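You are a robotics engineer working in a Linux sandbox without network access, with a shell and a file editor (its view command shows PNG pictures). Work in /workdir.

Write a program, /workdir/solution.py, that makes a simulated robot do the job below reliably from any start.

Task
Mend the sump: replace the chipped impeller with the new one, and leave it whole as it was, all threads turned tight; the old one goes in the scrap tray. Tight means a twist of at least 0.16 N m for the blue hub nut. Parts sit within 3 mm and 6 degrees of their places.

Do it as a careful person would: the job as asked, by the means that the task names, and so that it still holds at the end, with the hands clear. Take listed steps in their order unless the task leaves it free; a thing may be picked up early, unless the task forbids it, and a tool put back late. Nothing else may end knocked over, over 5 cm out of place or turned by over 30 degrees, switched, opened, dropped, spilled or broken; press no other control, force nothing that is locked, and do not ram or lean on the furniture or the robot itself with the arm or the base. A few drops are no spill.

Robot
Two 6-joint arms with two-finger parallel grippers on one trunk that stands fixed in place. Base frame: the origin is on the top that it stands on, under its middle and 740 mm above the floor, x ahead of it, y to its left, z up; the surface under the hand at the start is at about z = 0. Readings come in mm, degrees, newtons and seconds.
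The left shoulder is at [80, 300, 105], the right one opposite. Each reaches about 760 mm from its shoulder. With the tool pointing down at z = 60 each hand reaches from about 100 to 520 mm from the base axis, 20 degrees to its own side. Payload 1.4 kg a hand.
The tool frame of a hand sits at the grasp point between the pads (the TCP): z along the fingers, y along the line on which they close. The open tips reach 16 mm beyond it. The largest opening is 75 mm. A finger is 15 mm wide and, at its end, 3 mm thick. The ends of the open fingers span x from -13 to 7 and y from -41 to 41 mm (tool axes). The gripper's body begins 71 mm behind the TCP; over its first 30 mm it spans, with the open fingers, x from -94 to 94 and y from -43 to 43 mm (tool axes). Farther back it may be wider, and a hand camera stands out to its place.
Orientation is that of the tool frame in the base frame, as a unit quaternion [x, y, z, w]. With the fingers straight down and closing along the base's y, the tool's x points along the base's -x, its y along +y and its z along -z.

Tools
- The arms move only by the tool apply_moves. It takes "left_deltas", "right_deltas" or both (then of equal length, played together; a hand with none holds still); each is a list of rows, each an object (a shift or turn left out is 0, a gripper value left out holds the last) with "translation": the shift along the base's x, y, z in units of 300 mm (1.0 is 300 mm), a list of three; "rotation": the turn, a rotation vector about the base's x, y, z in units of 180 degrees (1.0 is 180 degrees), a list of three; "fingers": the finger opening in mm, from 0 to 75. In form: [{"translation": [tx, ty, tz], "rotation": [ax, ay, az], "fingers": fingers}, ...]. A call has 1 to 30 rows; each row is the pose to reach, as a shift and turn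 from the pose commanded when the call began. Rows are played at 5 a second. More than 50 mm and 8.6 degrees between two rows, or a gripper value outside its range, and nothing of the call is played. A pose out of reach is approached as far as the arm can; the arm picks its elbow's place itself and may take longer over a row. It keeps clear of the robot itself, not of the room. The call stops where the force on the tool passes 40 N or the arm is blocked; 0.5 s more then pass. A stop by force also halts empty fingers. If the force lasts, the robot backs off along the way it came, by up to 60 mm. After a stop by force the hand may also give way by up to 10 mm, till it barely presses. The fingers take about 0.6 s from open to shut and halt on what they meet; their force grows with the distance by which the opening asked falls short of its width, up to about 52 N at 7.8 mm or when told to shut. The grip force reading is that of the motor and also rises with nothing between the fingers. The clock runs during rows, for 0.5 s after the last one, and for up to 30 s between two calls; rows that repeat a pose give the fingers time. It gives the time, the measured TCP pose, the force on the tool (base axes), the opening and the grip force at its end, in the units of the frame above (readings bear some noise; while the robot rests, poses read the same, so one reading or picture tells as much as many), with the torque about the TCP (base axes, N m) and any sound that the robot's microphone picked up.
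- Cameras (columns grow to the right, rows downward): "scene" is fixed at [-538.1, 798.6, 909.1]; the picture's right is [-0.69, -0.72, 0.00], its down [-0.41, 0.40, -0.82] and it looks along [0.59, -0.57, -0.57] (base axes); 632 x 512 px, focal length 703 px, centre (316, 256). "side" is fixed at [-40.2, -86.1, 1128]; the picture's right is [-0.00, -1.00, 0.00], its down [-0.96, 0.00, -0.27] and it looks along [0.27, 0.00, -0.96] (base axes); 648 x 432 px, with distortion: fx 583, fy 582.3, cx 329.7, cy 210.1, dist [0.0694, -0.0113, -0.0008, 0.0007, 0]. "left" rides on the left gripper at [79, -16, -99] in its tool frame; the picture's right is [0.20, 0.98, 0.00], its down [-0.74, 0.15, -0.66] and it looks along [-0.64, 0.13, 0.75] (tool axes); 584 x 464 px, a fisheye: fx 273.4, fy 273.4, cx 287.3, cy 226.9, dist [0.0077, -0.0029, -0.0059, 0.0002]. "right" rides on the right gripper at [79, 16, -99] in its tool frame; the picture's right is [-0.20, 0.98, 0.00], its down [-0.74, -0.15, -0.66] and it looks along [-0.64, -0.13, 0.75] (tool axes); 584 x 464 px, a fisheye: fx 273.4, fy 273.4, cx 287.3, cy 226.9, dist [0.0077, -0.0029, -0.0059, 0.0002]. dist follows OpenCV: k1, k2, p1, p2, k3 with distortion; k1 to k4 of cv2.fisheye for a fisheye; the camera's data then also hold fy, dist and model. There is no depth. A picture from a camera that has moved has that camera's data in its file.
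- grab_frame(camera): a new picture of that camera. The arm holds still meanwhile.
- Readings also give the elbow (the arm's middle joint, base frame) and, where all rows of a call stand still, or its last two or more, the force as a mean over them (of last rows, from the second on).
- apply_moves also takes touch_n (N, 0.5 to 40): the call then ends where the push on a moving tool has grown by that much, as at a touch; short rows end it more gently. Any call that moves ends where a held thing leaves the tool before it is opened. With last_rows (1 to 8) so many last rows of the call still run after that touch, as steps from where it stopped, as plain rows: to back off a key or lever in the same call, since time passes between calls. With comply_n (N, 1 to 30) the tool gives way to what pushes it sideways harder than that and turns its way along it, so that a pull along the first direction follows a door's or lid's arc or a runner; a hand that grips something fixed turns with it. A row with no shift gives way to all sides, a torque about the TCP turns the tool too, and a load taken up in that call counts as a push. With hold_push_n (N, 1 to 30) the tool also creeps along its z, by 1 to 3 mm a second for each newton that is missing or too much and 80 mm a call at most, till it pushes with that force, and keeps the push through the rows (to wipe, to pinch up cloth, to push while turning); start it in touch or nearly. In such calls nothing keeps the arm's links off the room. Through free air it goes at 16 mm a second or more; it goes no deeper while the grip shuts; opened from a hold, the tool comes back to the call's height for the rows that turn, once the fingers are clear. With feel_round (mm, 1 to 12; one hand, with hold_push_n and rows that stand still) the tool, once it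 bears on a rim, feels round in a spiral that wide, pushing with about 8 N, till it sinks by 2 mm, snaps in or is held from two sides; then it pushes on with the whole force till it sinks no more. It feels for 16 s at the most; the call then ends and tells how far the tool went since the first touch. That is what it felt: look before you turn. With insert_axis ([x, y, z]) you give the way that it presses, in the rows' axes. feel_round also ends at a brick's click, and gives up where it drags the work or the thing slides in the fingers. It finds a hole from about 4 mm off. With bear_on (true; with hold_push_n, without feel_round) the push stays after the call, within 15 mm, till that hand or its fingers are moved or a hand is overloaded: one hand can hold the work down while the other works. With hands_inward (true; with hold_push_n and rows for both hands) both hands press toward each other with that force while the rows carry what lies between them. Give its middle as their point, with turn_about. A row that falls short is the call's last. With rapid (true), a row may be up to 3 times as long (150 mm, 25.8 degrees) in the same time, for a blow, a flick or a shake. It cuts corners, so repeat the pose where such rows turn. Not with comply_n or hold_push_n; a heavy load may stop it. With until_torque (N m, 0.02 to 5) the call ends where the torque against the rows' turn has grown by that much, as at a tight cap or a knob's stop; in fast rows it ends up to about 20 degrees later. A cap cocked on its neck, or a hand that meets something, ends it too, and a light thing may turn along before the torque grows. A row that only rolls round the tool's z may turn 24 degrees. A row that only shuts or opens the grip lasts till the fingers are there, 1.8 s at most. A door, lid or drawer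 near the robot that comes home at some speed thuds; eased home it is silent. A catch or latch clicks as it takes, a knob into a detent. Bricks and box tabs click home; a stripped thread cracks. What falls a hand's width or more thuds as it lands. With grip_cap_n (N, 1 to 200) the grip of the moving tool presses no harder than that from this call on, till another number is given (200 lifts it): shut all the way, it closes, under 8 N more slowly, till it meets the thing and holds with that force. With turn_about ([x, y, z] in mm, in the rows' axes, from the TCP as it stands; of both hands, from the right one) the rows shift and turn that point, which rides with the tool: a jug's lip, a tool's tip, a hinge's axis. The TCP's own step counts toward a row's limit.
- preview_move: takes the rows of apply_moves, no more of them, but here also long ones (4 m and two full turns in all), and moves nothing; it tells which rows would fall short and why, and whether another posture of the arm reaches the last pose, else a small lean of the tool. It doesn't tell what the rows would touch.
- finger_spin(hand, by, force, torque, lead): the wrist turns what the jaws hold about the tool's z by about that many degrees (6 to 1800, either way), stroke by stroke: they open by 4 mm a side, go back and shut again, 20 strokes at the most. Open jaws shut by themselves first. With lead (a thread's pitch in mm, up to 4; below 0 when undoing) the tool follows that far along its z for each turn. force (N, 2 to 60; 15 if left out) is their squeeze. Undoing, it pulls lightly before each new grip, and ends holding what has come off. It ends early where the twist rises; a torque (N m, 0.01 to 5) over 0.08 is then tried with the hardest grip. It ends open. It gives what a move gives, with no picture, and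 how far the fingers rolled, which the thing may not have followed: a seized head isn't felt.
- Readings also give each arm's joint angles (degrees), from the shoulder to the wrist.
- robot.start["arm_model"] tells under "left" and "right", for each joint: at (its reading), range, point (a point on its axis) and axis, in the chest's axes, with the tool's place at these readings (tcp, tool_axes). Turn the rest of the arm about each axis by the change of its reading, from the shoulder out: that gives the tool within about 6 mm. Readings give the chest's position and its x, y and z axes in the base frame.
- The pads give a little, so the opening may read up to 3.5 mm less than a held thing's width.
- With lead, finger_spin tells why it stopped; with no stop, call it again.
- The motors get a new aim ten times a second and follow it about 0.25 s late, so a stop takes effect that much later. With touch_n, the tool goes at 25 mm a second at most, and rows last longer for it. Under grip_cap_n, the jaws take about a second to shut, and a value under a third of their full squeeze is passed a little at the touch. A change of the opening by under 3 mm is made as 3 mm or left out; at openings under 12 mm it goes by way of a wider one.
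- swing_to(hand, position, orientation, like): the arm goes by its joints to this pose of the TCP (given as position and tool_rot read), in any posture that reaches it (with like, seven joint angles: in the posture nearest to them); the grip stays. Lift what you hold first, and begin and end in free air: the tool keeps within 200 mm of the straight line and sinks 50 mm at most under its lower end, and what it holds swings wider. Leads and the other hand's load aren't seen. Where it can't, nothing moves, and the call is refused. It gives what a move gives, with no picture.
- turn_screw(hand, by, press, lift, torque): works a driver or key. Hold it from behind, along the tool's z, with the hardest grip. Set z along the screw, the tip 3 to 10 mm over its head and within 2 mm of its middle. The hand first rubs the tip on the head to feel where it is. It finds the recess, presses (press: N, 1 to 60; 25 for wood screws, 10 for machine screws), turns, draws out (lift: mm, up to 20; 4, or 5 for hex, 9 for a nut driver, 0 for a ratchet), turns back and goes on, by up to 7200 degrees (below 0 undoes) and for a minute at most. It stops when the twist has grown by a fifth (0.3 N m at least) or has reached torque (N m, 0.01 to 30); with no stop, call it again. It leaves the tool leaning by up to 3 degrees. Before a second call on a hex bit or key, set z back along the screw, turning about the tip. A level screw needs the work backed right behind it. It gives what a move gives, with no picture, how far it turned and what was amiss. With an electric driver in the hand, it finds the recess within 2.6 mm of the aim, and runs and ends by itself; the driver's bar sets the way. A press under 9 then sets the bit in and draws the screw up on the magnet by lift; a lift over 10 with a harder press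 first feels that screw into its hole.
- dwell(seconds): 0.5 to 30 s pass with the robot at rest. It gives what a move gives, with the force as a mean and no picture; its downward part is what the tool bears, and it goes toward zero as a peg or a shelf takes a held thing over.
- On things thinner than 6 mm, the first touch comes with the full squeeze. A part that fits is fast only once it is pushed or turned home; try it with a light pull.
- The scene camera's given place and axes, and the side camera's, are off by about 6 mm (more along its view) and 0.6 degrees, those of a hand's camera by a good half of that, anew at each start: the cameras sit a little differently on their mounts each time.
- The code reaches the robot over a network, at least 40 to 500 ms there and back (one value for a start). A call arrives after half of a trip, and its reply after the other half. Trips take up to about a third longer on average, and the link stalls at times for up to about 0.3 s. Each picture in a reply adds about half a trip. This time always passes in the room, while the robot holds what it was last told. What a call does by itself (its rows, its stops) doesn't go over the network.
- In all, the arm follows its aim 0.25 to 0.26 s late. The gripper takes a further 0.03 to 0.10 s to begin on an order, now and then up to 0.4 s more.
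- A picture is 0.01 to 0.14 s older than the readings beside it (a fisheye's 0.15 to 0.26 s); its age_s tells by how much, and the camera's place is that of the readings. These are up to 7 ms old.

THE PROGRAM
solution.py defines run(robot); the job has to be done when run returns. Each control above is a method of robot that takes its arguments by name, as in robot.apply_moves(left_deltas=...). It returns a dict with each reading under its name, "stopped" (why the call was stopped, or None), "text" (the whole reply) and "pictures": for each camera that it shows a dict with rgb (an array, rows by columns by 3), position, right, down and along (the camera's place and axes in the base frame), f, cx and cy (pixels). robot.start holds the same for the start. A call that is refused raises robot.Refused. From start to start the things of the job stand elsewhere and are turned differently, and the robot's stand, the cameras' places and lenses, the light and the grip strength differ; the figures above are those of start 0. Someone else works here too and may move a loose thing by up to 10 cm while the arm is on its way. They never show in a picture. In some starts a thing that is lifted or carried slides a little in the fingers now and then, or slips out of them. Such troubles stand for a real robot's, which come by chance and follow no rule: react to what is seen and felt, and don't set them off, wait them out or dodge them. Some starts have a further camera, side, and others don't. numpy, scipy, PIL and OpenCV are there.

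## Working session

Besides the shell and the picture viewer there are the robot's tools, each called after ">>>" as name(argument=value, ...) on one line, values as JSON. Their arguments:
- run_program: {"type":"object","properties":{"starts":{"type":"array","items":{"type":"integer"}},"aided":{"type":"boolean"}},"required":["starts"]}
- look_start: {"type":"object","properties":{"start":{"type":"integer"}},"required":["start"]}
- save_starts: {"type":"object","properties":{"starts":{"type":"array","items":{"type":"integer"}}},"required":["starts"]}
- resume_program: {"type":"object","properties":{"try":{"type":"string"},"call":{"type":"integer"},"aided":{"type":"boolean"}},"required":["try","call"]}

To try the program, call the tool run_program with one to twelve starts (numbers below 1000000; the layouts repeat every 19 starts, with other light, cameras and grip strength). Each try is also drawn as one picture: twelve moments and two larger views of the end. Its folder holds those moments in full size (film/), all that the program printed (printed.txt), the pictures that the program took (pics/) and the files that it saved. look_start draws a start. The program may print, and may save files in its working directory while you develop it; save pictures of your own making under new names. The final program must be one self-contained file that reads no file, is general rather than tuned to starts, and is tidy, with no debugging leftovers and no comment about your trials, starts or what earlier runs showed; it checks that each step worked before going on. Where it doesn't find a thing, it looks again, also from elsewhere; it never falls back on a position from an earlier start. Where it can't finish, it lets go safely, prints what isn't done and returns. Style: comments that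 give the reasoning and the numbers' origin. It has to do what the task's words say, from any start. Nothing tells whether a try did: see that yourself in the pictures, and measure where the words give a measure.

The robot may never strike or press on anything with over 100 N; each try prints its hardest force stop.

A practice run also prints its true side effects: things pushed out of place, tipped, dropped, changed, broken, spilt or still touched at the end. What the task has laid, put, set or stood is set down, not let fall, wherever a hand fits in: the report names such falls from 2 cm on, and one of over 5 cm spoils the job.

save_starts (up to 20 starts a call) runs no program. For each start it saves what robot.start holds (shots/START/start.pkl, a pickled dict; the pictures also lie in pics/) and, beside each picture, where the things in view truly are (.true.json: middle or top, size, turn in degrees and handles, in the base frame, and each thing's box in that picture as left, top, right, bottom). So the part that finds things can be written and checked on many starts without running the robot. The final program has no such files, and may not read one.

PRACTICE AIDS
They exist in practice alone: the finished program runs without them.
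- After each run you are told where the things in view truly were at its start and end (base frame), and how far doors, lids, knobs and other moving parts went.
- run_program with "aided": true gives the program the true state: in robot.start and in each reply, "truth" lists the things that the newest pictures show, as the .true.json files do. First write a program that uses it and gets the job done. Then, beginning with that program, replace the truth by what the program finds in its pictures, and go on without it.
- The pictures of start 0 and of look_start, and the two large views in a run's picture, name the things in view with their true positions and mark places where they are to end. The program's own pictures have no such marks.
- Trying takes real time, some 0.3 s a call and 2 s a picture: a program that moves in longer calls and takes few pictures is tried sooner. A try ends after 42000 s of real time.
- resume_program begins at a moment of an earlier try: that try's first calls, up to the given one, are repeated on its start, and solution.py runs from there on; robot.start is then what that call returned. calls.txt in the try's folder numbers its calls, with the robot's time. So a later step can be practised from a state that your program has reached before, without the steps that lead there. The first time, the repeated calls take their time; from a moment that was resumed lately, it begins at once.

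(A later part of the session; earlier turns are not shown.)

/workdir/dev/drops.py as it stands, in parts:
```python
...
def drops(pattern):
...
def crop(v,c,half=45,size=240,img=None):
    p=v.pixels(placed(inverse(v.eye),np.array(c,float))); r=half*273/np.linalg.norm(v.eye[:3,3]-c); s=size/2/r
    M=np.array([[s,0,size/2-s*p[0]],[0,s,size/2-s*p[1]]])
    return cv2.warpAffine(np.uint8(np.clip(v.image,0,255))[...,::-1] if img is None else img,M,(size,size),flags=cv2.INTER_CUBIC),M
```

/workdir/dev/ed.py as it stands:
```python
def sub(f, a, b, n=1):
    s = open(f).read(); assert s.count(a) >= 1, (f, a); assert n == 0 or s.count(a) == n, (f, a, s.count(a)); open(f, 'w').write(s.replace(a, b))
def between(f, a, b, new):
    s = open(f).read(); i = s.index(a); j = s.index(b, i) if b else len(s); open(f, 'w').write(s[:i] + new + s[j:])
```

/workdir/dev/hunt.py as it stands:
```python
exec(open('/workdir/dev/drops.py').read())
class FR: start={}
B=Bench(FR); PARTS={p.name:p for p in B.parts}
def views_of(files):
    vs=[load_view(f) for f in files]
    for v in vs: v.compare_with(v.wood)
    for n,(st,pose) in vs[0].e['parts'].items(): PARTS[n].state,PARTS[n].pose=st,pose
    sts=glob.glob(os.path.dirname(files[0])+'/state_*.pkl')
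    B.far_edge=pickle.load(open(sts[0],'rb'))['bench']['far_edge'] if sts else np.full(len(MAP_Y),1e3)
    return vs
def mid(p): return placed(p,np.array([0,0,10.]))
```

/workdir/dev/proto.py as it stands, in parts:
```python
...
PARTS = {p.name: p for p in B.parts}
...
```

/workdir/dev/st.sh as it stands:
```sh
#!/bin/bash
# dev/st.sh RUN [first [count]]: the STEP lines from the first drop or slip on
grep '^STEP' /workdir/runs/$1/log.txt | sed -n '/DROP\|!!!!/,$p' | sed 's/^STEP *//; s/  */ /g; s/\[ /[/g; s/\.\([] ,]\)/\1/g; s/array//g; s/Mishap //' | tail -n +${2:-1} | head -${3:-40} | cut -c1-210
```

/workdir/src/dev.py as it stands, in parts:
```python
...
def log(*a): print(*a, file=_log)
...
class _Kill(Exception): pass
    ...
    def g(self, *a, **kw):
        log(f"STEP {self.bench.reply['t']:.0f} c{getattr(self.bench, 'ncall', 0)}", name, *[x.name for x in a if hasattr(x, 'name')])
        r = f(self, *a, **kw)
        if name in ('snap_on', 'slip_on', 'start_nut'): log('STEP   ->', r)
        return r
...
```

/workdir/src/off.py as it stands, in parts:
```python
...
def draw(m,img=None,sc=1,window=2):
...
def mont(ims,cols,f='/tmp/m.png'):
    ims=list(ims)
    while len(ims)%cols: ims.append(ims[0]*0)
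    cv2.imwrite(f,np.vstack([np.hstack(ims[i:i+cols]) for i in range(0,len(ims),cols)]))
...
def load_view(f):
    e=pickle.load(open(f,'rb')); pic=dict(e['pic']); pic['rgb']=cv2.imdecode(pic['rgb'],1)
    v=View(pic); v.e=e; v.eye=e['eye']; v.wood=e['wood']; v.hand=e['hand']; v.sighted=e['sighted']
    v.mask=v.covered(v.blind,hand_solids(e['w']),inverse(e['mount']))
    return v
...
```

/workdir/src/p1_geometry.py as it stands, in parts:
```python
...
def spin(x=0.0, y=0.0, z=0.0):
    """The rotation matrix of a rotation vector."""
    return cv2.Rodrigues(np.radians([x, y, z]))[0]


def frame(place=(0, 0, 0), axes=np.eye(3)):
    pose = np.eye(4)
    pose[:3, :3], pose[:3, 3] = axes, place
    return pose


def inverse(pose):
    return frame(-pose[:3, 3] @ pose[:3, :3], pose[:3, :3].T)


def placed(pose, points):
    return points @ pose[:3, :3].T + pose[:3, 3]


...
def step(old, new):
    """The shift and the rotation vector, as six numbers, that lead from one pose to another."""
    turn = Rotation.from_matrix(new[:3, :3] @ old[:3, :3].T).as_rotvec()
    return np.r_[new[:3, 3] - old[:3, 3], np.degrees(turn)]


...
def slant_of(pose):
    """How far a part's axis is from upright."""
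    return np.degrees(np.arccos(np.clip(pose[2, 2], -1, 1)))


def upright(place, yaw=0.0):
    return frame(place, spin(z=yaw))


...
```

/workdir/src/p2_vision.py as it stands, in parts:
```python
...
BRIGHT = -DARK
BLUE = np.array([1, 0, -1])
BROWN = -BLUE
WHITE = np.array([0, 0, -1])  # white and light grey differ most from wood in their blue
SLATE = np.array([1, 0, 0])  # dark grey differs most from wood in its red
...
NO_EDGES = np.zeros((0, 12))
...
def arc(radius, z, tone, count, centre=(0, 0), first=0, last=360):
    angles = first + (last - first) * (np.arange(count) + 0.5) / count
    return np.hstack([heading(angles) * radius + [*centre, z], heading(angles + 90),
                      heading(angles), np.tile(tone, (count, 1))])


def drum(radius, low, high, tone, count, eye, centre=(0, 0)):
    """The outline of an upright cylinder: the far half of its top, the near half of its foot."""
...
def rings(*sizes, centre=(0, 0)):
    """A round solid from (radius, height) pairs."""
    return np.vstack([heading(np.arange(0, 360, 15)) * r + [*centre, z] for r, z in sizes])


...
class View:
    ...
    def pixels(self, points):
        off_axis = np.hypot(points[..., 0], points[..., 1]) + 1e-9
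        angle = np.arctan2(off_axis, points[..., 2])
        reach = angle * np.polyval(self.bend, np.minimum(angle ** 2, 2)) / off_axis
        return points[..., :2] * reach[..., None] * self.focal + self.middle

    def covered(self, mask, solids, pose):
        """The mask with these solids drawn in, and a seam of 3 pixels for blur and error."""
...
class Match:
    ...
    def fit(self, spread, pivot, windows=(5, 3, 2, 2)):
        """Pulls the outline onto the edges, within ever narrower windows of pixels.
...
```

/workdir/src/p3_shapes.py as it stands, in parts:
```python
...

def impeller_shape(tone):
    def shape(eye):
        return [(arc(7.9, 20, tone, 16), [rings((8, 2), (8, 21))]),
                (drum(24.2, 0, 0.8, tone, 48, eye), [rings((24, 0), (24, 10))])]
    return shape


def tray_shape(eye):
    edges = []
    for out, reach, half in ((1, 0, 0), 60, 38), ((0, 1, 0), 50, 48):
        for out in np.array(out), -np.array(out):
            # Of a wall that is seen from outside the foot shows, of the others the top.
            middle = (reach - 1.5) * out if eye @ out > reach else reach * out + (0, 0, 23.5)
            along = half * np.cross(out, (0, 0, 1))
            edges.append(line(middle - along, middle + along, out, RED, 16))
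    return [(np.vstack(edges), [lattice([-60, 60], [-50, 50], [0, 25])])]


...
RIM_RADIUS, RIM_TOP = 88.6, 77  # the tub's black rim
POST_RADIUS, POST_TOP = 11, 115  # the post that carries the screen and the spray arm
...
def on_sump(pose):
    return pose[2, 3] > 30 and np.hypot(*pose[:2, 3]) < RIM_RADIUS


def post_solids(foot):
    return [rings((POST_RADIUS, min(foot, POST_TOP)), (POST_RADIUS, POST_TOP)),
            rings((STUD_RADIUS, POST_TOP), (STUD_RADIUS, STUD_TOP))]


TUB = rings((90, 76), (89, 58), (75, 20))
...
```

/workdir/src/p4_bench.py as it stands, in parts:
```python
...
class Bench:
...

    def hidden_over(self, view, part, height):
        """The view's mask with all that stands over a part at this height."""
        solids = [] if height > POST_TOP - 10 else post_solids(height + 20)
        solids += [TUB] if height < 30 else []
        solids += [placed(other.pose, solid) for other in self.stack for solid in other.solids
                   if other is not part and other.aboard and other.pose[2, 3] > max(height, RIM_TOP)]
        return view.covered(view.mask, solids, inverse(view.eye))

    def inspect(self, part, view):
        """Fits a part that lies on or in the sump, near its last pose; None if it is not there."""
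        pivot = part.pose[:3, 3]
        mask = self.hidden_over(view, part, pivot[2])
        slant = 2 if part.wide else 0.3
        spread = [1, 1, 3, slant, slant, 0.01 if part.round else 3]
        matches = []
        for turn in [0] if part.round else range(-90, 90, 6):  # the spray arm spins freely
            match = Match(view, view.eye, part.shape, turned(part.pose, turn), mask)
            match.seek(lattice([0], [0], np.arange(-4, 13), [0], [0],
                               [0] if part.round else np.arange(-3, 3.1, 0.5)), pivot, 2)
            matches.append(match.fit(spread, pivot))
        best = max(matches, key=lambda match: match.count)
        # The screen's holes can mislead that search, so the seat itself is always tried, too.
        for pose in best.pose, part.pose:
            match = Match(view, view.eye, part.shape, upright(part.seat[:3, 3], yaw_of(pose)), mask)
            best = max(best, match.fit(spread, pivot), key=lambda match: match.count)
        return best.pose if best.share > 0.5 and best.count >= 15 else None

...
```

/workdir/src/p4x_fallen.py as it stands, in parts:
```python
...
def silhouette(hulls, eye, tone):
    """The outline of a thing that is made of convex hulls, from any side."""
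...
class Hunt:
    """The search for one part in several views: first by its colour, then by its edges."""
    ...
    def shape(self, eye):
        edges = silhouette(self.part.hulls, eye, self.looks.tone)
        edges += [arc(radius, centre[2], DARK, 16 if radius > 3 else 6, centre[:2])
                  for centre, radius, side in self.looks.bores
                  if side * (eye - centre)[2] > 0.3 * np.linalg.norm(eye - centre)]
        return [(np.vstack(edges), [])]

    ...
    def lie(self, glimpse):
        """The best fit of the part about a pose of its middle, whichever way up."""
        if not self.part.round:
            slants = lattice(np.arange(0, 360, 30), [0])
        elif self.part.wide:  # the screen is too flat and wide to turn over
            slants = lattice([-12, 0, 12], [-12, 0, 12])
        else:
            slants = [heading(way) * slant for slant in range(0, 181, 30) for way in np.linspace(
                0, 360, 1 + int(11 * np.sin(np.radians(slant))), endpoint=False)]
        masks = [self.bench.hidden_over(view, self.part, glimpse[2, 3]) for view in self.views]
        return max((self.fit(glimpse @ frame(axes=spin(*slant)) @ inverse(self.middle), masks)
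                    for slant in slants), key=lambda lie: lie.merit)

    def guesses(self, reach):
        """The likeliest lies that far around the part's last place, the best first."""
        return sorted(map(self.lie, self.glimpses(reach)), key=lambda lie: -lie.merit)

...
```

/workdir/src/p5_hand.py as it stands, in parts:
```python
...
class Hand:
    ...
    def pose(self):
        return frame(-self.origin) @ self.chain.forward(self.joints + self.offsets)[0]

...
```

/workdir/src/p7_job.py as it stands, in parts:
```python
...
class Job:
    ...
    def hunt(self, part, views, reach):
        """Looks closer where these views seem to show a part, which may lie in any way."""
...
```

```bash
cd /workdir; cat dev/drops.py; cat src/off.py; ls runs | tail -30; for s in 0 1 2; do echo "== $s"; dev/st.sh 039_start$s 1 14; done
```

```text
exec(open('/workdir/src/off.py').read())
import re
def drops(pattern):
    out=[]
    for f in sorted(glob.glob(f'/workdir/runs/{pattern}/log.txt')):
        for l in open(f):
            m=re.match(r'STEP DROP (.*) from \[(.*?)\] looks (\d+) (\d+)',l)
            if m:
                fs=[f'{f[:-8]}/look_{k:03d}.pkl' for k in range(int(m[3]),int(m[4])+1)]
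                es=[pickle.load(open(x,'rb')) for x in fs]
                tr=[t for e in es for t in e['truth'] or [] if 'centre' in t and t['name'].endswith(m[1])]
                st=pickle.load(open(f[:-8]+'/start.pkl','rb')); S=np.array([t for t in st['truth'] if 'screen' in t['name']][0]['centre'])*(1,1,0)
                out.append(dict(name=m[1],start=np.array(m[2].split(),float),files=fs,id=f'{f[14:-8]}:{m[3]}',centre=tr[-1]['centre']-S if tr else None,yaw=tr and tr[-1]['yaw'],tilt=tr and tr[-1]['tilt']))
    return out
def crop(v,c,half=45,size=240,img=None):
    p=v.pixels(placed(inverse(v.eye),np.array(c,float))); r=half*273/np.linalg.norm(v.eye[:3,3]-c); s=size/2/r
    M=np.array([[s,0,size/2-s*p[0]],[0,s,size/2-s*p[1]]])
    return cv2.warpAffine(np.uint8(np.clip(v.image,0,255))[...,::-1] if img is None else img,M,(size,size),flags=cv2.INTER_CUBIC),M
# offline helpers
import os; os.environ['OMP_NUM_THREADS']='1'; os.environ['OPENBLAS_NUM_THREADS']='1'
import glob,pickle,sys,time
for _f in sorted(glob.glob('/workdir/src/p[0-9]*.py')): exec(compile(open(_f).read(),_f,'exec'))
np.set_printoptions(suppress=True,linewidth=200,precision=2)
def draw(m,img=None,sc=1,window=2):
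    v=m.view
    if img is None: img=cv2.resize(np.uint8(np.clip(v.image,0,255))[...,::-1],None,fx=sc,fy=sc,interpolation=cv2.INTER_CUBIC)
    P,uv,n,t=m.outline()
    if not len(P): return img
    o,c=v.edge_offsets(uv,n,t,window)
    for p,a,b in zip(uv,o,c):
        cv2.circle(img,tuple(np.int32(((p+.5)*sc-.5)*16)),16,(0,255,0) if b>.035 and abs(a)<1 else (0,0,255),-1,cv2.LINE_AA,4)
    return img
def mont(ims,cols,f='/tmp/m.png'):
    ims=list(ims)
    while len(ims)%cols: ims.append(ims[0]*0)
    cv2.imwrite(f,np.vstack([np.hstack(ims[i:i+cols]) for i in range(0,len(ims),cols)]))
def find_mount(view,name,w):
    eye=camera_mount(name); e=finger_edges(w)
    m=Match(view,eye,lambda _:[(e,[])],np.eye(4),view.blind)
    m.seek(lattice(*[np.arange(-8,8.1)]*3),eye[:3,3],2.5).fit([3,3,3,.25,.25,.25],eye[:3,3],(4,3,2,2))
    return inverse(m.pose)@eye,m
def old_snap(f,closed=True,st=0):
    h='left' if 'left' in f else 'right'
    d=pickle.load(open(f'/workdir/shots/{st}/start.pkl','rb')); M,_=find_mount(View(d['pictures'][h]),h,74.9)
    e=pickle.load(open(f'/workdir/runs/{f}.pkl','rb')); v=View(e['pic']); mk=v.covered(v.blind,hand_solids(e['w']),inverse(M))
    dq=np.array({'left':[-.41,.75,-.39,1.28,.13,-1.94],'right':[-0.41,1.16,-0.94,2.25,1.27,-2.09]}[h])
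    T=frame((-283,-60,0))@Chain(d,h).forward(e['q']+dq)[0]
    m=Match(v,T@M,lambda eye:sump_layers(eye,closed),np.eye(4),mk).fit([4,4,4,.5,.5,.5],T[:3,3],(8,5,3,2,2))
    T=inverse(m.pose)@T
    return v,T,M,mk,m,e
def top(v,eye,c,z,half,res):
    G=lattice(np.arange(-half[0],half[0],res),np.arange(-half[1],half[1],res),[z]).reshape(len(np.arange(-half[0],half[0],res)),-1,3)
    return sample(v.image,v.pixels(placed(inverse(eye)@c,G)))
def load_view(f):
    e=pickle.load(open(f,'rb')); pic=dict(e['pic']); pic['rgb']=cv2.imdecode(pic['rgb'],1)
    v=View(pic); v.e=e; v.eye=e['eye']; v.wood=e['wood']; v.hand=e['hand']; v.sighted=e['sighted']
    v.mask=v.covered(v.blind,hand_solids(e['w']),inverse(e['mount']))
    return v
class FakeRobot:
    def __init__(s,st): s.start=pickle.load(open(f'/workdir/shots/{st}/start.pkl','rb'))
def mapimg(a): return np.ascontiguousarray(a[::-1,::-1])
037_start108
037_start214
037_start411
037_start412
037_start414
037_start501
037_start502
037_start503
037_start504
037_start505
037_start506
037_start507
038_start0
038_start1
038_start10
038_start2
038_start3
038_start4
038_start5
038_start6
038_start7
038_start8
039_start0
039_start1
039_start2
039_start3
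039_start4
039_start5
039_start6
039_start7
== 0
DROP chipped impeller from [9 -80 125]
502 !!!! dev dropped the chipped impeller
502 c225 search chipped impeller
ROUND chipped impeller looks 28 30 truth [(([4, -58, 63]), 63.0, 116)]
guesses ['46 0.48 [4 -58 65] sl 91']
ROUND chipped impeller looks 31 33 truth [(([4, -58, 63]), 63.0, 116)]
confirm (np.False_, '[9 -80 135] sl 0')
guesses []
591 !!!! GiveUp the chipped impeller is nowhere to be seen
591 c259 stand_down
== 1
DROP chipped impeller from [6 -84 124]
500 !!!! dev dropped the chipped impeller
500 c218 search chipped impeller
ROUND chipped impeller looks 28 30 truth [(([4, -60, 65]), -138.0, 27)]
guesses ['94 0.77 [4 -59 58] sl 41']
ROUND chipped impeller looks 31 33 truth [(([4, -60, 65]), -138.0, 27)]
confirm (np.True_, '[4 -59 59] sl 41')
534 c231 retrieve chipped impeller
pinch right w 14.8 phi 24
update (np.True_, '[4 -58 58] sl 40', [(([4, -60, 65]), -138.0, 27)])
571 c248 empty right
drop_off [165 -45 10] sl 0
590 !!!! something is in the way of the chipped impeller
590 c265 empty right
== 2
DROP spray arm from [-1 2 138]
339 !!!! dev dropped the spray arm
339 c153 search spray arm
ROUND spray arm looks 19 21 truth [(([0, -1, 104]), -90.0, 0)]
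guesses ['237 0.69 [1 -0 102] sl 1', '229 0.68 [0 -1 104] sl 5', '47 0.58 [40 -165 10] sl 108']
ROUND spray arm looks 22 24 truth [(([0, -1, 104]), -90.0, 0)]
confirm (np.True_, '[-0 -0 104] sl 0')
377 c166 retrieve spray arm
pinch left w 41.3 phi 0
update (np.True_, '[-0 -1 103] sl 1', [(([0, -1, 104]), -90.0, 0)])
400 c176 empty left
drop_off [135 150 10] sl 0
426 c192 take_off filter screen
464 c216 scrap chipped impeller
```

```bash
cd /workdir; cat > /tmp/a.py <<'E'
exec(open('/workdir/dev/hunt.py').read())
ims=[]
for run,c,ks in (('039_start0',(4,-58,63),(28,29,30,31,32,33)),('039_start1',(4,-60,65),(28,29,30,31,33,34))):
    for k in ks:
        v=load_view(f'/workdir/runs/{run}/look_{k:03d}.pkl'); im,M=crop(v,c,40,300)
        ims.append(np.uint8(255*(im/255.)**0.6))
mont(ims,6)
for d in drops('038_*'): print(d['id'],d['name'],None if d['centre'] is None else d['centre'].round(),d['yaw'],d['tilt'])
E
python3 /tmp/a.py
```

```text
038_start0:13 hub nut [55. 33. 85.] 175.0 180
038_start1:13 hub nut [  79. -267.   10.] 105.0 180
038_start1:18 spray arm [62. 17. 86.] -80.0 177
038_start10:13 hub nut [  99. -187.   10.] -83.0 0
038_start10:18 hub nut [  99. -166.   10.] -77.0 0
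038_start10:23 hub nut [ 107. -163.   10.] -76.0 0
038_start10:28 spray arm [ 37. 111.  13.] -179.0 9
038_start10:33 filter screen [  53. -324.   24.] -140.0 9
038_start10:40 new impeller [ 4. 54. 66.] -106.0 180
038_start2:13 hub nut [196.  32.  10.] -2.0 0
038_start2:18 hub nut [202.   6.  10.] 17.0 0
038_start2:23 hub nut [156. -10.  10.] 179.0 180
038_start2:28 spray arm None [] []
038_start2:33 filter screen None [] []
038_start3:13 hub nut [ 57. 205.  10.] 13.0 0
038_start3:18 hub nut [36. -9. 92.] 25.0 90
038_start4:13 hub nut [ -15. -175.   10.] -56.0 0
038_start4:18 spray arm [-62.  32.  96.] -78.0 90
038_start5:13 hub nut [  1.   7. 132.] 1.0 41
038_start6:13 hub nut [ 37. 211.  10.] 8.0 0
038_start6:20 spray arm [41. 58. 87.] -64.0 0
038_start7:13 hub nut [162.  16.  10.] -139.0 0
038_start7:18 hub nut [294.  84.  10.] -71.0 180
038_start7:23 spray arm [  8.  -4. 125.] -114.0 42
038_start8:13 hub nut [  32. -251.   10.] -64.0 0
038_start8:18 hub nut [ 13. -30. 122.] 65.0 11
```

View /tmp/m.png

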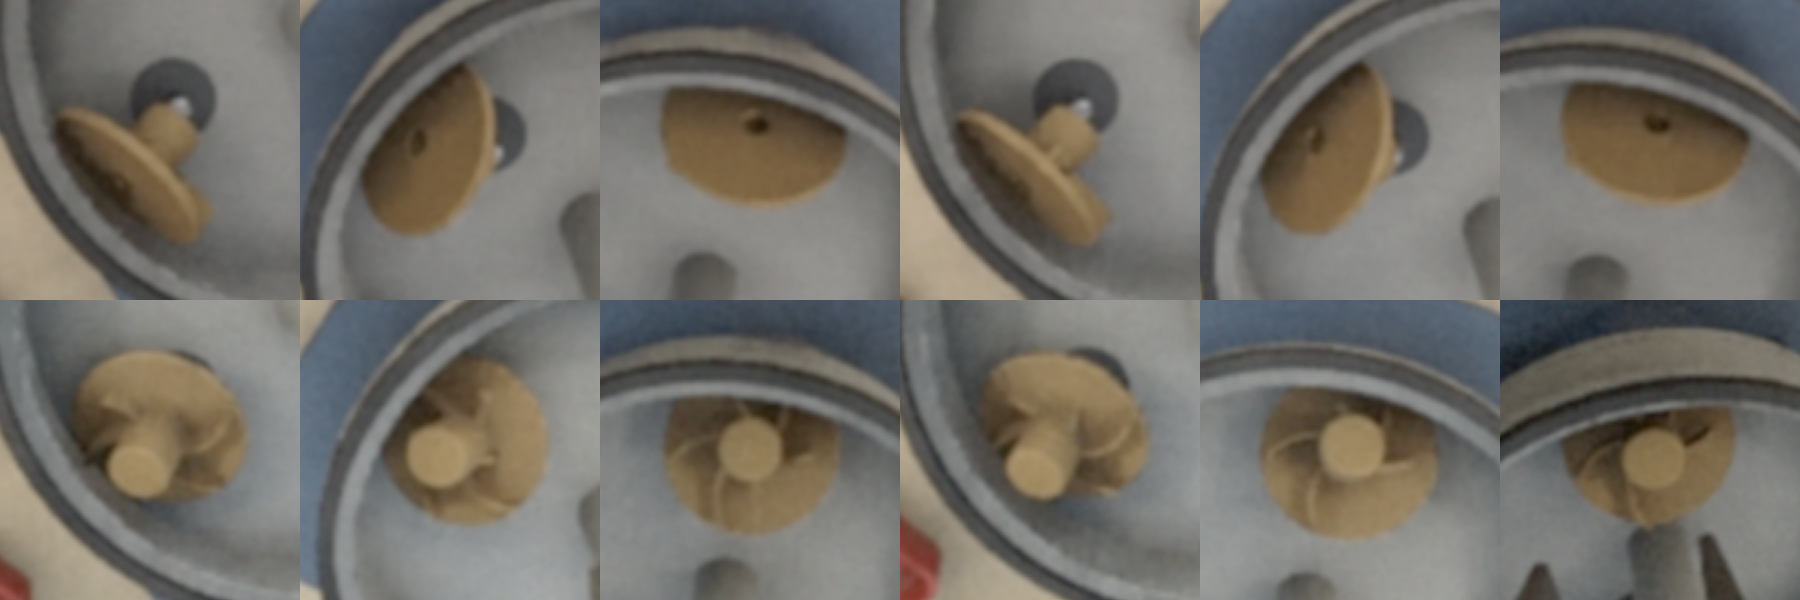

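```bash
cd /workdir; cat > /tmp/e.py <<'E'
exec(open('/workdir/dev/ed.py').read())
f='/workdir/src/p2_vision.py'
sub(f,"BROWN = -BLUE\n","BROWN = np.array([-0.5, 0, 1.2])  # on wood as on grey\n")
f='/workdir/src/p3_shapes.py'
between(f,"def impeller_shape(tone):","def tray_shape(eye):",'''def impeller_shape(hub_tone, tone):
    def shape(eye):
        return [(arc(7.9, 20, hub_tone, 16), [rings((7.8, 2), (7.8, 21))]),
                (drum(24.2, 0, 0.8, tone, 48, eye), [rings((24, 0), (24, 2.5))]),
                (NO_EDGES, [rings((23, 2), (23, 9))])]  # its vanes
    return shape


''')
E
cat dev/ed.py; grep -h 'ROUND' runs/039_*/log.txt | sed 's/array//g; s/  */ /g' | cut -c1-120 | head -70
```

```text
def sub(f, a, b, n=1):
    s = open(f).read(); assert s.count(a) >= 1, (f, a); assert n == 0 or s.count(a) == n, (f, a, s.count(a)); open(f, 'w').write(s.replace(a, b))
def between(f, a, b, new):
    s = open(f).read(); i = s.index(a); j = s.index(b, i) if b else len(s); open(f, 'w').write(s[:i] + new + s[j:])
STEP ROUND chipped impeller looks 28 30 truth [(([ 4., -58., 63.]), 63.0, 116)]
STEP ROUND chipped impeller looks 31 33 truth [(([ 4., -58., 63.]), 63.0, 116)]
STEP ROUND chipped impeller looks 28 30 truth [(([ 4., -60., 65.]), -138.0, 27)]
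STEP ROUND chipped impeller looks 31 33 truth [(([ 4., -60., 65.]), -138.0, 27)]
STEP ROUND chipped impeller looks 40 42 truth [(([-60., 164., 11.]), 123.0, 0)]
STEP ROUND chipped impeller looks 43 45 truth [(([-60., 164., 11.]), 123.0, 0)]
STEP ROUND chipped impeller looks 56 58 truth [(([-60., 164., 11.]), 123.0, 0)]
STEP ROUND spray arm looks 19 21 truth [(([ 0., -1., 104.]), -90.0, 0)]
STEP ROUND spray arm looks 22 24 truth [(([ 0., -1., 104.]), -90.0, 0)]
STEP ROUND new impeller looks 41 43 truth [(([ 31., -13., 56.]), -113.0, 179)]
STEP ROUND new impeller looks 44 46 truth [(([ 31., -13., 56.]), -113.0, 179)]
STEP ROUND new impeller looks 52 54 truth [(([ 31., -13., 56.]), -113.0, 178)]
STEP ROUND new impeller looks 55 57 truth [(([ 31., -13., 56.]), -113.0, 178)]
STEP ROUND new impeller looks 61 63 truth [(([169., 71., 11.]), -126.0, 180)]
STEP ROUND new impeller looks 64 66 truth [(([169., 71., 11.]), -126.0, 180)]
STEP ROUND new impeller looks 70 72 truth [(([165., 74., 11.]), -149.0, 180)]
STEP ROUND new impeller looks 73 75 truth [(([165., 74., 11.]), -149.0, 180)]
STEP ROUND new impeller looks 81 83 truth [(([212., 110., 11.]), 124.0, 180)]
STEP ROUND new impeller looks 84 86 truth [(([212., 110., 11.]), 124.0, 180)]
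STEP ROUND new impeller looks 33 35 truth [(([109., 156., 11.]), -139.0, 0)]
STEP ROUND new impeller looks 36 38 truth [(([109., 156., 11.]), -139.0, 0)]
STEP ROUND spray arm looks 19 21 truth [(([-140., 51., 10.]), -88.0, 180)]
STEP ROUND spray arm looks 22 24 truth [(([-140., 51., 10.]), -88.0, 180)]
STEP ROUND spray arm looks 27 29 truth [(([-142., 70., 21.]), -89.0, 90)]
STEP ROUND spray arm looks 30 32 truth [(([-142., 70., 21.]), -89.0, 90)]
STEP ROUND spray arm looks 35 37 truth []
STEP ROUND spray arm looks 38 40 truth []
STEP ROUND hub nut looks 14 16 truth []
STEP ROUND hub nut looks 14 16 truth [(([ -8., 117., 10.]), -132.0, 180)]
STEP ROUND hub nut looks 17 19 truth [(([ -8., 117., 10.]), -132.0, 180)]
STEP ROUND hub nut looks 28 30 truth [(([-156., -220., 10.]), 32.0, 180)]
STEP ROUND hub nut looks 31 33 truth [(([-156., -220., 10.]), 32.0, 180)]
STEP ROUND hub nut looks 40 42 truth [(([ 32., 228., 14.]), -129.0, 150)]
STEP ROUND hub nut looks 43 45 truth [(([ 32., 228., 14.]), -129.0, 150)]
STEP ROUND hub nut looks 53 55 truth [(([ 46., 281., 10.]), 74.0, 0)]
STEP ROUND hub nut looks 56 58 truth [(([ 46., 281., 10.]), 74.0, 0)]
STEP ROUND chipped impeller looks 67 69 truth [(([ 46., -385., 13.]), 48.0, 138)]
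STEP ROUND chipped impeller looks 80 82 truth [(([ 46., -385., 13.]), 48.0, 138)]
STEP ROUND hub nut looks 14 16 truth [(([190., 125., 10.]), 8.0, 0)]
STEP ROUND hub nut looks 17 19 truth [(([190., 125., 10.]), 8.0, 0)]
STEP ROUND spray arm looks 23 25 truth [(([191., 98., 10.]), -45.0, 0)]
STEP ROUND spray arm looks 26 28 truth [(([191., 98., 10.]), -45.0, 0)]
```

```bash
cd /workdir; cat > /tmp/e.py <<'E'
exec(open('/workdir/dev/ed.py').read())
f='/workdir/src/p2_vision.py'
sub(f,"BROWN = -BLUE\n","BROWN = np.array([-0.5, 0, 1.2])  # it is darker than wood, and less blue than grey\n")
f='/workdir/src/p3_shapes.py'
between(f,"def impeller_shape(tone):","def tray_shape(eye):",'''def impeller_shape(tone):
    def shape(eye):  # its hub, its disc, and its vanes, which are too thin to show
        return [(arc(7.9, 20, BRIGHT, 16), [rings((7.8, 2), (7.8, 21))]),
                (drum(24.2, 0, 0.8, tone, 48, eye), [rings((24, 0), (24, 2.5))]),
                (NO_EDGES, [rings((23, 2), (23, 9))])]
    return shape


''')
f='/workdir/src/p4x_fallen.py'
sub(f,"        edges = silhouette(self.part.hulls, eye, self.looks.tone)\n","        edges = silhouette(self.part.hulls[:2 if self.part.round else None], eye, self.looks.tone)\n")
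sub(f,"self.bench.hidden_over(view, self.part, glimpse[2, 3])","self.bench.hidden_over(view, self.part, glimpse)")
f='/workdir/src/p4_bench.py'
between(f,"    def hidden_over(","    def inspect(",'''    def hidden_over(self, view, part, pose):
        """The view's mask with all that stands over a part at this pose."""
        height, camera = pose[2, 3], inverse(view.eye)
        solids = [] if height > POST_TOP - 10 else post_solids(height + 20)
        solids += [TUB] if height < 30 else []
        solids += [placed(other.pose, solid) for other in self.stack for solid in other.solids
                   if other is not part and other.aboard and other.pose[2, 3] > max(height, RIM_TOP)]
        mask = view.covered(view.mask, solids, camera)
        if on_sump(pose) and height < RIM_TOP - 8 and not part.wide:  # it shows only within the rim
            mask |= 1 - view.covered(0 * mask, [rings((78, RIM_TOP - 2))], camera)
        return mask

''')
sub(f,"self.hidden_over(view, part, pivot[2])","self.hidden_over(view, part, part.pose)")
E
python3 /tmp/e.py
cat >> dev/hunt.py <<'E'
def rounds(pattern):
    out=[]
    for f in sorted(glob.glob(f'/workdir/runs/{pattern}/log.txt')):
        for l in open(f):
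            m=re.match(r'STEP +ROUND (.*) looks (\d+) (\d+) truth \[\(array\(\[(.*?)\]\), (.*?), (.*?)\)',l)
            if m: out.append(dict(name=m[1],files=[f'{f[:-8]}/look_{k:03d}.pkl' for k in range(int(m[2]),int(m[3])+1)],id=f'{f[14:-8]}:{m[2]}',centre=np.array(m[4].split(','),float),yaw=float(m[5]),tilt=float(m[6])))
    return out
E
cat > /tmp/a.py <<'E'
exec(open('/workdir/dev/hunt.py').read())
from multiprocessing import Pool
def one(d):
    vs=views_of(d['files']); p=PARTS[d['name']]; p.pose=upright(d['centre']+(30,20,0))
    t=time.time(); g=Hunt(B,p,vs).guesses(200)
    return f"{d['id']} {d['name']} {d['centre'].round()} {d['tilt']:.0f} -> "+' | '.join(f"{l.merit:.0f} {l.share:.2f} {(placed(l.pose,np.array([0,0,11.]))-d['centre']).round()} sl {slant_of(l.pose):.0f}" for l in g[:2])+f' {time.time()-t:.0f}s'
ds=[d for d in rounds('039_*')+drops('038_*') if 'impeller' in d['name']]
for r in Pool(2).imap(one,ds): print(r)
E
python3 /tmp/a.py
```

```text
039_start0:28 chipped impeller [  4. -58.  63.] 116 -> 96 0.79 [-0. -0. -1.] sl 119 4s
039_start0:31 chipped impeller [  4. -58.  63.] 116 -> 104 0.81 [ 1. -0. -1.] sl 118 4s
039_start1:28 chipped impeller [  4. -60.  65.] 27 -> 103 0.93 [-1. -0. -1.] sl 26 4s
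039_start1:31 chipped impeller [  4. -60.  65.] 27 -> 108 0.88 [ 0. -1.  1.] sl 29 4s
039_start1:40 chipped impeller [-60. 164.  11.] 0 -> 149 0.99 [-1.  1. -1.] sl 1 4s
039_start1:43 chipped impeller [-60. 164.  11.] 0 -> 149 0.99 [-1.  1. -1.] sl 1 4s
039_start1:56 chipped impeller [-60. 164.  11.] 0 -> 149 0.99 [-1.  1. -1.] sl 1 4s
039_start2:41 new impeller [ 31. -13.  56.] 179 -> 148 0.99 [ 1.  1. -0.] sl 179 | 47 0.49 [ 150. -167.  -54.] sl 56 19s
039_start2:44 new impeller [ 31. -13.  56.] 179 -> 160 0.99 [0. 0. 0.] sl 179 | 58 0.51 [ 133. -128.  -28.] sl 72 19s
039_start2:52 new impeller [ 31. -13.  56.] 178 -> 162 0.99 [ 0. -0. -0.] sl 178 | 63 0.57 [ 143. -159.  -47.] sl 61 20s
039_start2:55 new impeller [ 31. -13.  56.] 178 -> 160 0.99 [-0.  0. -0.] sl 178 | 70 0.60 [ 142. -159.  -46.] sl 62 20s
039_start2:61 new impeller [169.  71.  11.] 180 -> 197 0.99 [ 0.  1. -1.] sl 180 | 31 0.49 [  -1. -201.   25.] sl 63 18s
039_start2:64 new impeller [169.  71.  11.] 180 -> 197 0.99 [ 0.  1. -1.] sl 178 | 29 0.48 [  20. -193.   74.] sl 66 17s
039_start2:70 new impeller [165.  74.  11.] 180 -> 197 0.99 [ 0.  1. -1.] sl 178 | 25 0.45 [-64. 133.  50.] sl 60 18s
039_start2:73 new impeller [165.  74.  11.] 180 -> 197 0.99 [ 0.  1. -1.] sl 178 | 30 0.64 [-165.  -27.   74.] sl 25 16s
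039_start2:81 new impeller [212. 110.  11.] 180 -> 197 0.99 [ 2.  0. -3.] sl 178 | 29 0.51 [-103.   87.   49.] sl 61 16s
039_start2:84 new impeller [212. 110.  11.] 180 -> 197 0.99 [ 1.  0. -0.] sl 179 | 52 0.64 [-64. 120. -16.] sl 61 17s
039_start3:33 new impeller [109. 156.  11.] 0 -> 110 0.85 [-0.  1. -0.] sl 2 | 35 0.43 [  88. -179.   12.] sl 67 16s
039_start3:36 new impeller [109. 156.  11.] 0 -> 115 0.87 [ 0.  1. -0.] sl 3 | 44 0.50 [  91. -168.   18.] sl 73 17s
039_start6:67 chipped impeller [  46. -385.   13.] 138 ->  1s
039_start6:80 chipped impeller [  46. -385.   13.] 138 -> 201 0.98 [-1. -2. -0.] sl 136 | 25 0.90 [-154. -174.   98.] sl 56 9s
038_start10:40 new impeller [ 4. 54. 66.] 180 -> 49 0.52 [-90. 251. -43.] sl 91 | 49 0.55 [ 122. -133.  -43.] sl 53 18s
```

```bash
cd /workdir; sed -i "s/ if 'impeller' in d\['name'\]\]/ if 'impeller' not in d['name'] and d['centre'] is not None]/; s/0,0,11\./0,0,10./" /tmp/a.py; python3 /tmp/a.py | sed 's/  */ /g; s/\[ /[/g; s/\.\([] ,]\)/\1/g; s/_start/_/'
```

```text
039_2:19 spray arm [0 -1 104] 0 -> 299 0.77 [0 1 -0] sl 0 | 69 0.41 [1 40 -8] sl 168 8s
039_2:22 spray arm [0 -1 104] 0 -> 305 0.77 [-0 1 -0] sl 0 | 241 0.69 [1 1 -2] sl 3 8s
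039_4:19 spray arm [-140 51 10] 180 -> 205 0.73 [-1 -1 0] sl 163 | 175 0.68 [1 -1 2] sl 170 8s
039_4:22 spray arm [-140 51 10] 180 -> 311 0.85 [-0 0 1] sl 176 | 309 0.84 [-0 0 0] sl 177 8s
039_4:27 spray arm [-142 70 21] 90 -> 196 0.64 [-1 -1 2] sl 87 | 143 0.55 [-1 5 1] sl 84 8s
039_4:30 spray arm [-142 70 21] 90 -> 114 0.51 [3 0 -12] sl 122 | 100 0.46 [-2 7 4] sl 84 8s
039_6:14 hub nut [-8 117 10] 180 -> 86 0.94 [0 0 -1] sl 178 3s
039_6:17 hub nut [-8 117 10] 180 -> 140 0.92 [1 0 -1] sl 178 3s
039_6:28 hub nut [-156 -220 10] 180 -> 200 0.95 [-1 -1 -0] sl 174 3s
039_6:31 hub nut [-156 -220 10] 180 -> 181 0.90 [-1 -0 -0] sl 170 3s
039_6:40 hub nut [32 228 14] 150 -> 221 1.00 [-1 2 1] sl 148 3s
039_6:43 hub nut [32 228 14] 150 -> 219 0.99 [-1 1 -0] sl 148 3s
039_6:53 hub nut [46 281 10] 0 -> 146 0.91 [-1 2 -1] sl 6 3s
039_6:56 hub nut [46 281 10] 0 -> 134 0.87 [-1 3 2] sl 16 3s
039_7:14 hub nut [190 125 10] 0 -> 159 0.95 [1 0 -2] sl 4 4s
039_7:17 hub nut [190 125 10] 0 -> 156 0.94 [1 0 -2] sl 3 4s
039_7:23 spray arm [191 98 10] 0 -> 396 0.93 [1 1 -1] sl 0 | 392 0.92 [1 1 -1] sl 0 8s
039_7:26 spray arm [191 98 10] 0 -> 473 0.93 [1 0 -3] sl 0 | 473 0.93 [1 0 -3] sl 0 8s
038_0:13 hub nut [55 33 85] 180 -> 69 0.82 [-0 -0 -1] sl 179 | 67 0.81 [-0 -0 -1] sl 179 8s
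038_1:13 hub nut [79 -267 10] 180 -> 200 0.95 [1 -2 -1] sl 179 | 60 0.98 [254 -83 17] sl 98 10s
038_1:18 spray arm [62 17 86] 177 -> 214 0.81 [1 0 -1] sl 178 | 57 0.49 [41 -6 -44] sl 128 7s
038_10:13 hub nut [99 -187 10] 0 -> 167 0.98 [1 -1 -2] sl 1 | 59 0.88 [207 -50 25] sl 77 9s
038_10:18 hub nut [99 -166 10] 0 -> 160 0.98 [1 -1 -3] sl 3 | 33 0.75 [212 -92 40] sl 62 12s
038_10:23 hub nut [107 -163 10] 0 -> 155 0.98 [2 -1 -2] sl 5 | 24 0.55 [103 -62 105] sl 79 12s
038_10:28 spray arm [37 111 13] 9 -> 208 0.68 [0 1 1] sl 11 | 70 0.44 [-8 1 -6] sl 173 8s
038_10:33 filter screen [53 -324 24] 9 -> 454 0.97 [0 -2 -1] sl 9 | 446 0.97 [0 -2 -1] sl 9 4s
038_2:13 hub nut [196 32 10] 0 -> 98 0.99 [3 -1 -3] sl 7 | 98 0.99 [3 -1 -3] sl 7 5s
038_2:18 hub nut [202 6 10] 0 -> 171 0.99 [2 0 -1] sl 8 | 171 0.99 [1 0 -1] sl 8 12s
038_2:23 hub nut [156 -10 10] 180 -> 194 0.99 [1 -1 -1] sl 178 | 189 0.94 [1 -1 -1] sl 178 9s
038_3:13 hub nut [57 205 10] 0 -> 168 0.99 [1 0 -2] sl 1 3s
038_3:18 hub nut [36 -9 92] 90 -> 57 0.76 [2 -2 -2] sl 96 | 0 0.00 [79 -68 -87] sl 0 4s
038_4:13 hub nut [-15 -175 10] 0 -> 165 0.99 [1 -1 -2] sl 3 | 25 0.69 [275 3 -11] sl 87 9s
038_4:18 spray arm [-62 32 96] 90 -> 84 0.49 [12 -2 -16] sl 160 | 54 0.39 [12 -51 -14] sl 112 8s
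038_5:13 hub nut [1 7 132] 41 -> 128 0.96 [-0 1 1] sl 40 | 125 0.94 [-0 1 1] sl 40 9s
038_6:13 hub nut [37 211 10] 0 -> 164 0.99 [-0 1 -0] sl 7 | 164 0.99 [-0 1 -0] sl 9 6s
038_6:20 spray arm [41 58 87] 0 -> 260 0.81 [0 0 -0] sl 0 | 61 0.43 [16 24 -50] sl 137 8s
038_7:13 hub nut [162 16 10] 0 -> 140 0.99 [2 0 -2] sl 5 | 127 0.96 [2 0 -2] sl 7 8s
038_7:18 hub nut [294 84 10] 180 -> 179 0.99 [3 -0 -1] sl 175 | 178 0.99 [3 -0 -1] sl 175 8s
038_7:23 spray arm [8 -4 125] 42 -> 145 0.63 [-0 0 0] sl 39 | 56 0.42 [-11 -13 -3] sl 146 8s
038_8:13 hub nut [32 -251 10] 0 -> 154 0.97 [3 -3 -3] sl 4 3s
038_8:18 hub nut [13 -30 122] 11 -> 127 0.90 [0 0 -1] sl 16 | 127 0.94 [0 0 -1] sl 15 11s
```

```bash
cd /workdir; cat > /tmp/b.py <<'E'
exec(open('/workdir/dev/hunt.py').read())
ims=[]
for d in [d for d in rounds('039_start4') if d['tilt']==90]:
    vs=views_of(d['files']); p=PARTS[d['name']]
    H=Hunt(B,p,vs)
    best=None
    for s in (90,-90):
        pose=frame(d['centre'],spin(z=d['yaw'])@spin(x=s))@frame((0,0,-10))
        l=H.fit(pose,[v.mask for v in vs]); print(d['id'],s,l.merit,l.share,step(pose,l.pose).round(1))
        if best is None or l.merit>best.merit: best=l
    for m in best.matches:
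        m.pose=best.pose
        im=draw(m,sc=3); c=np.int32(3*m.view.pixels(placed(inverse(m.eye),d['centre'])))
        im=cv2.copyMakeBorder(im,400,400,400,400,0); ims.append(im[c[1]+400-300:c[1]+400+300,c[0]+400-300:c[0]+400+300])
mont(ims,3)
E
python3 /tmp/b.py
```

```text
039_start4:27 90 199.83677685950414 0.6425619834710744 [-1.5 -0.2  2.   2.4  3.1  0.2]
039_start4:27 -90 164.9321266968326 0.6108597285067874 [ 4.2 -4.1  2.5  2.4  3.2  0.2]
039_start4:30 90 189.02008928571428 0.6495535714285714 [-1.  -0.   2.9  2.4  2.   0.1]
039_start4:30 -90 128.92592592592592 0.5462962962962963 [ 4.5 -4.5  3.   2.5  3.4  0.1]
```

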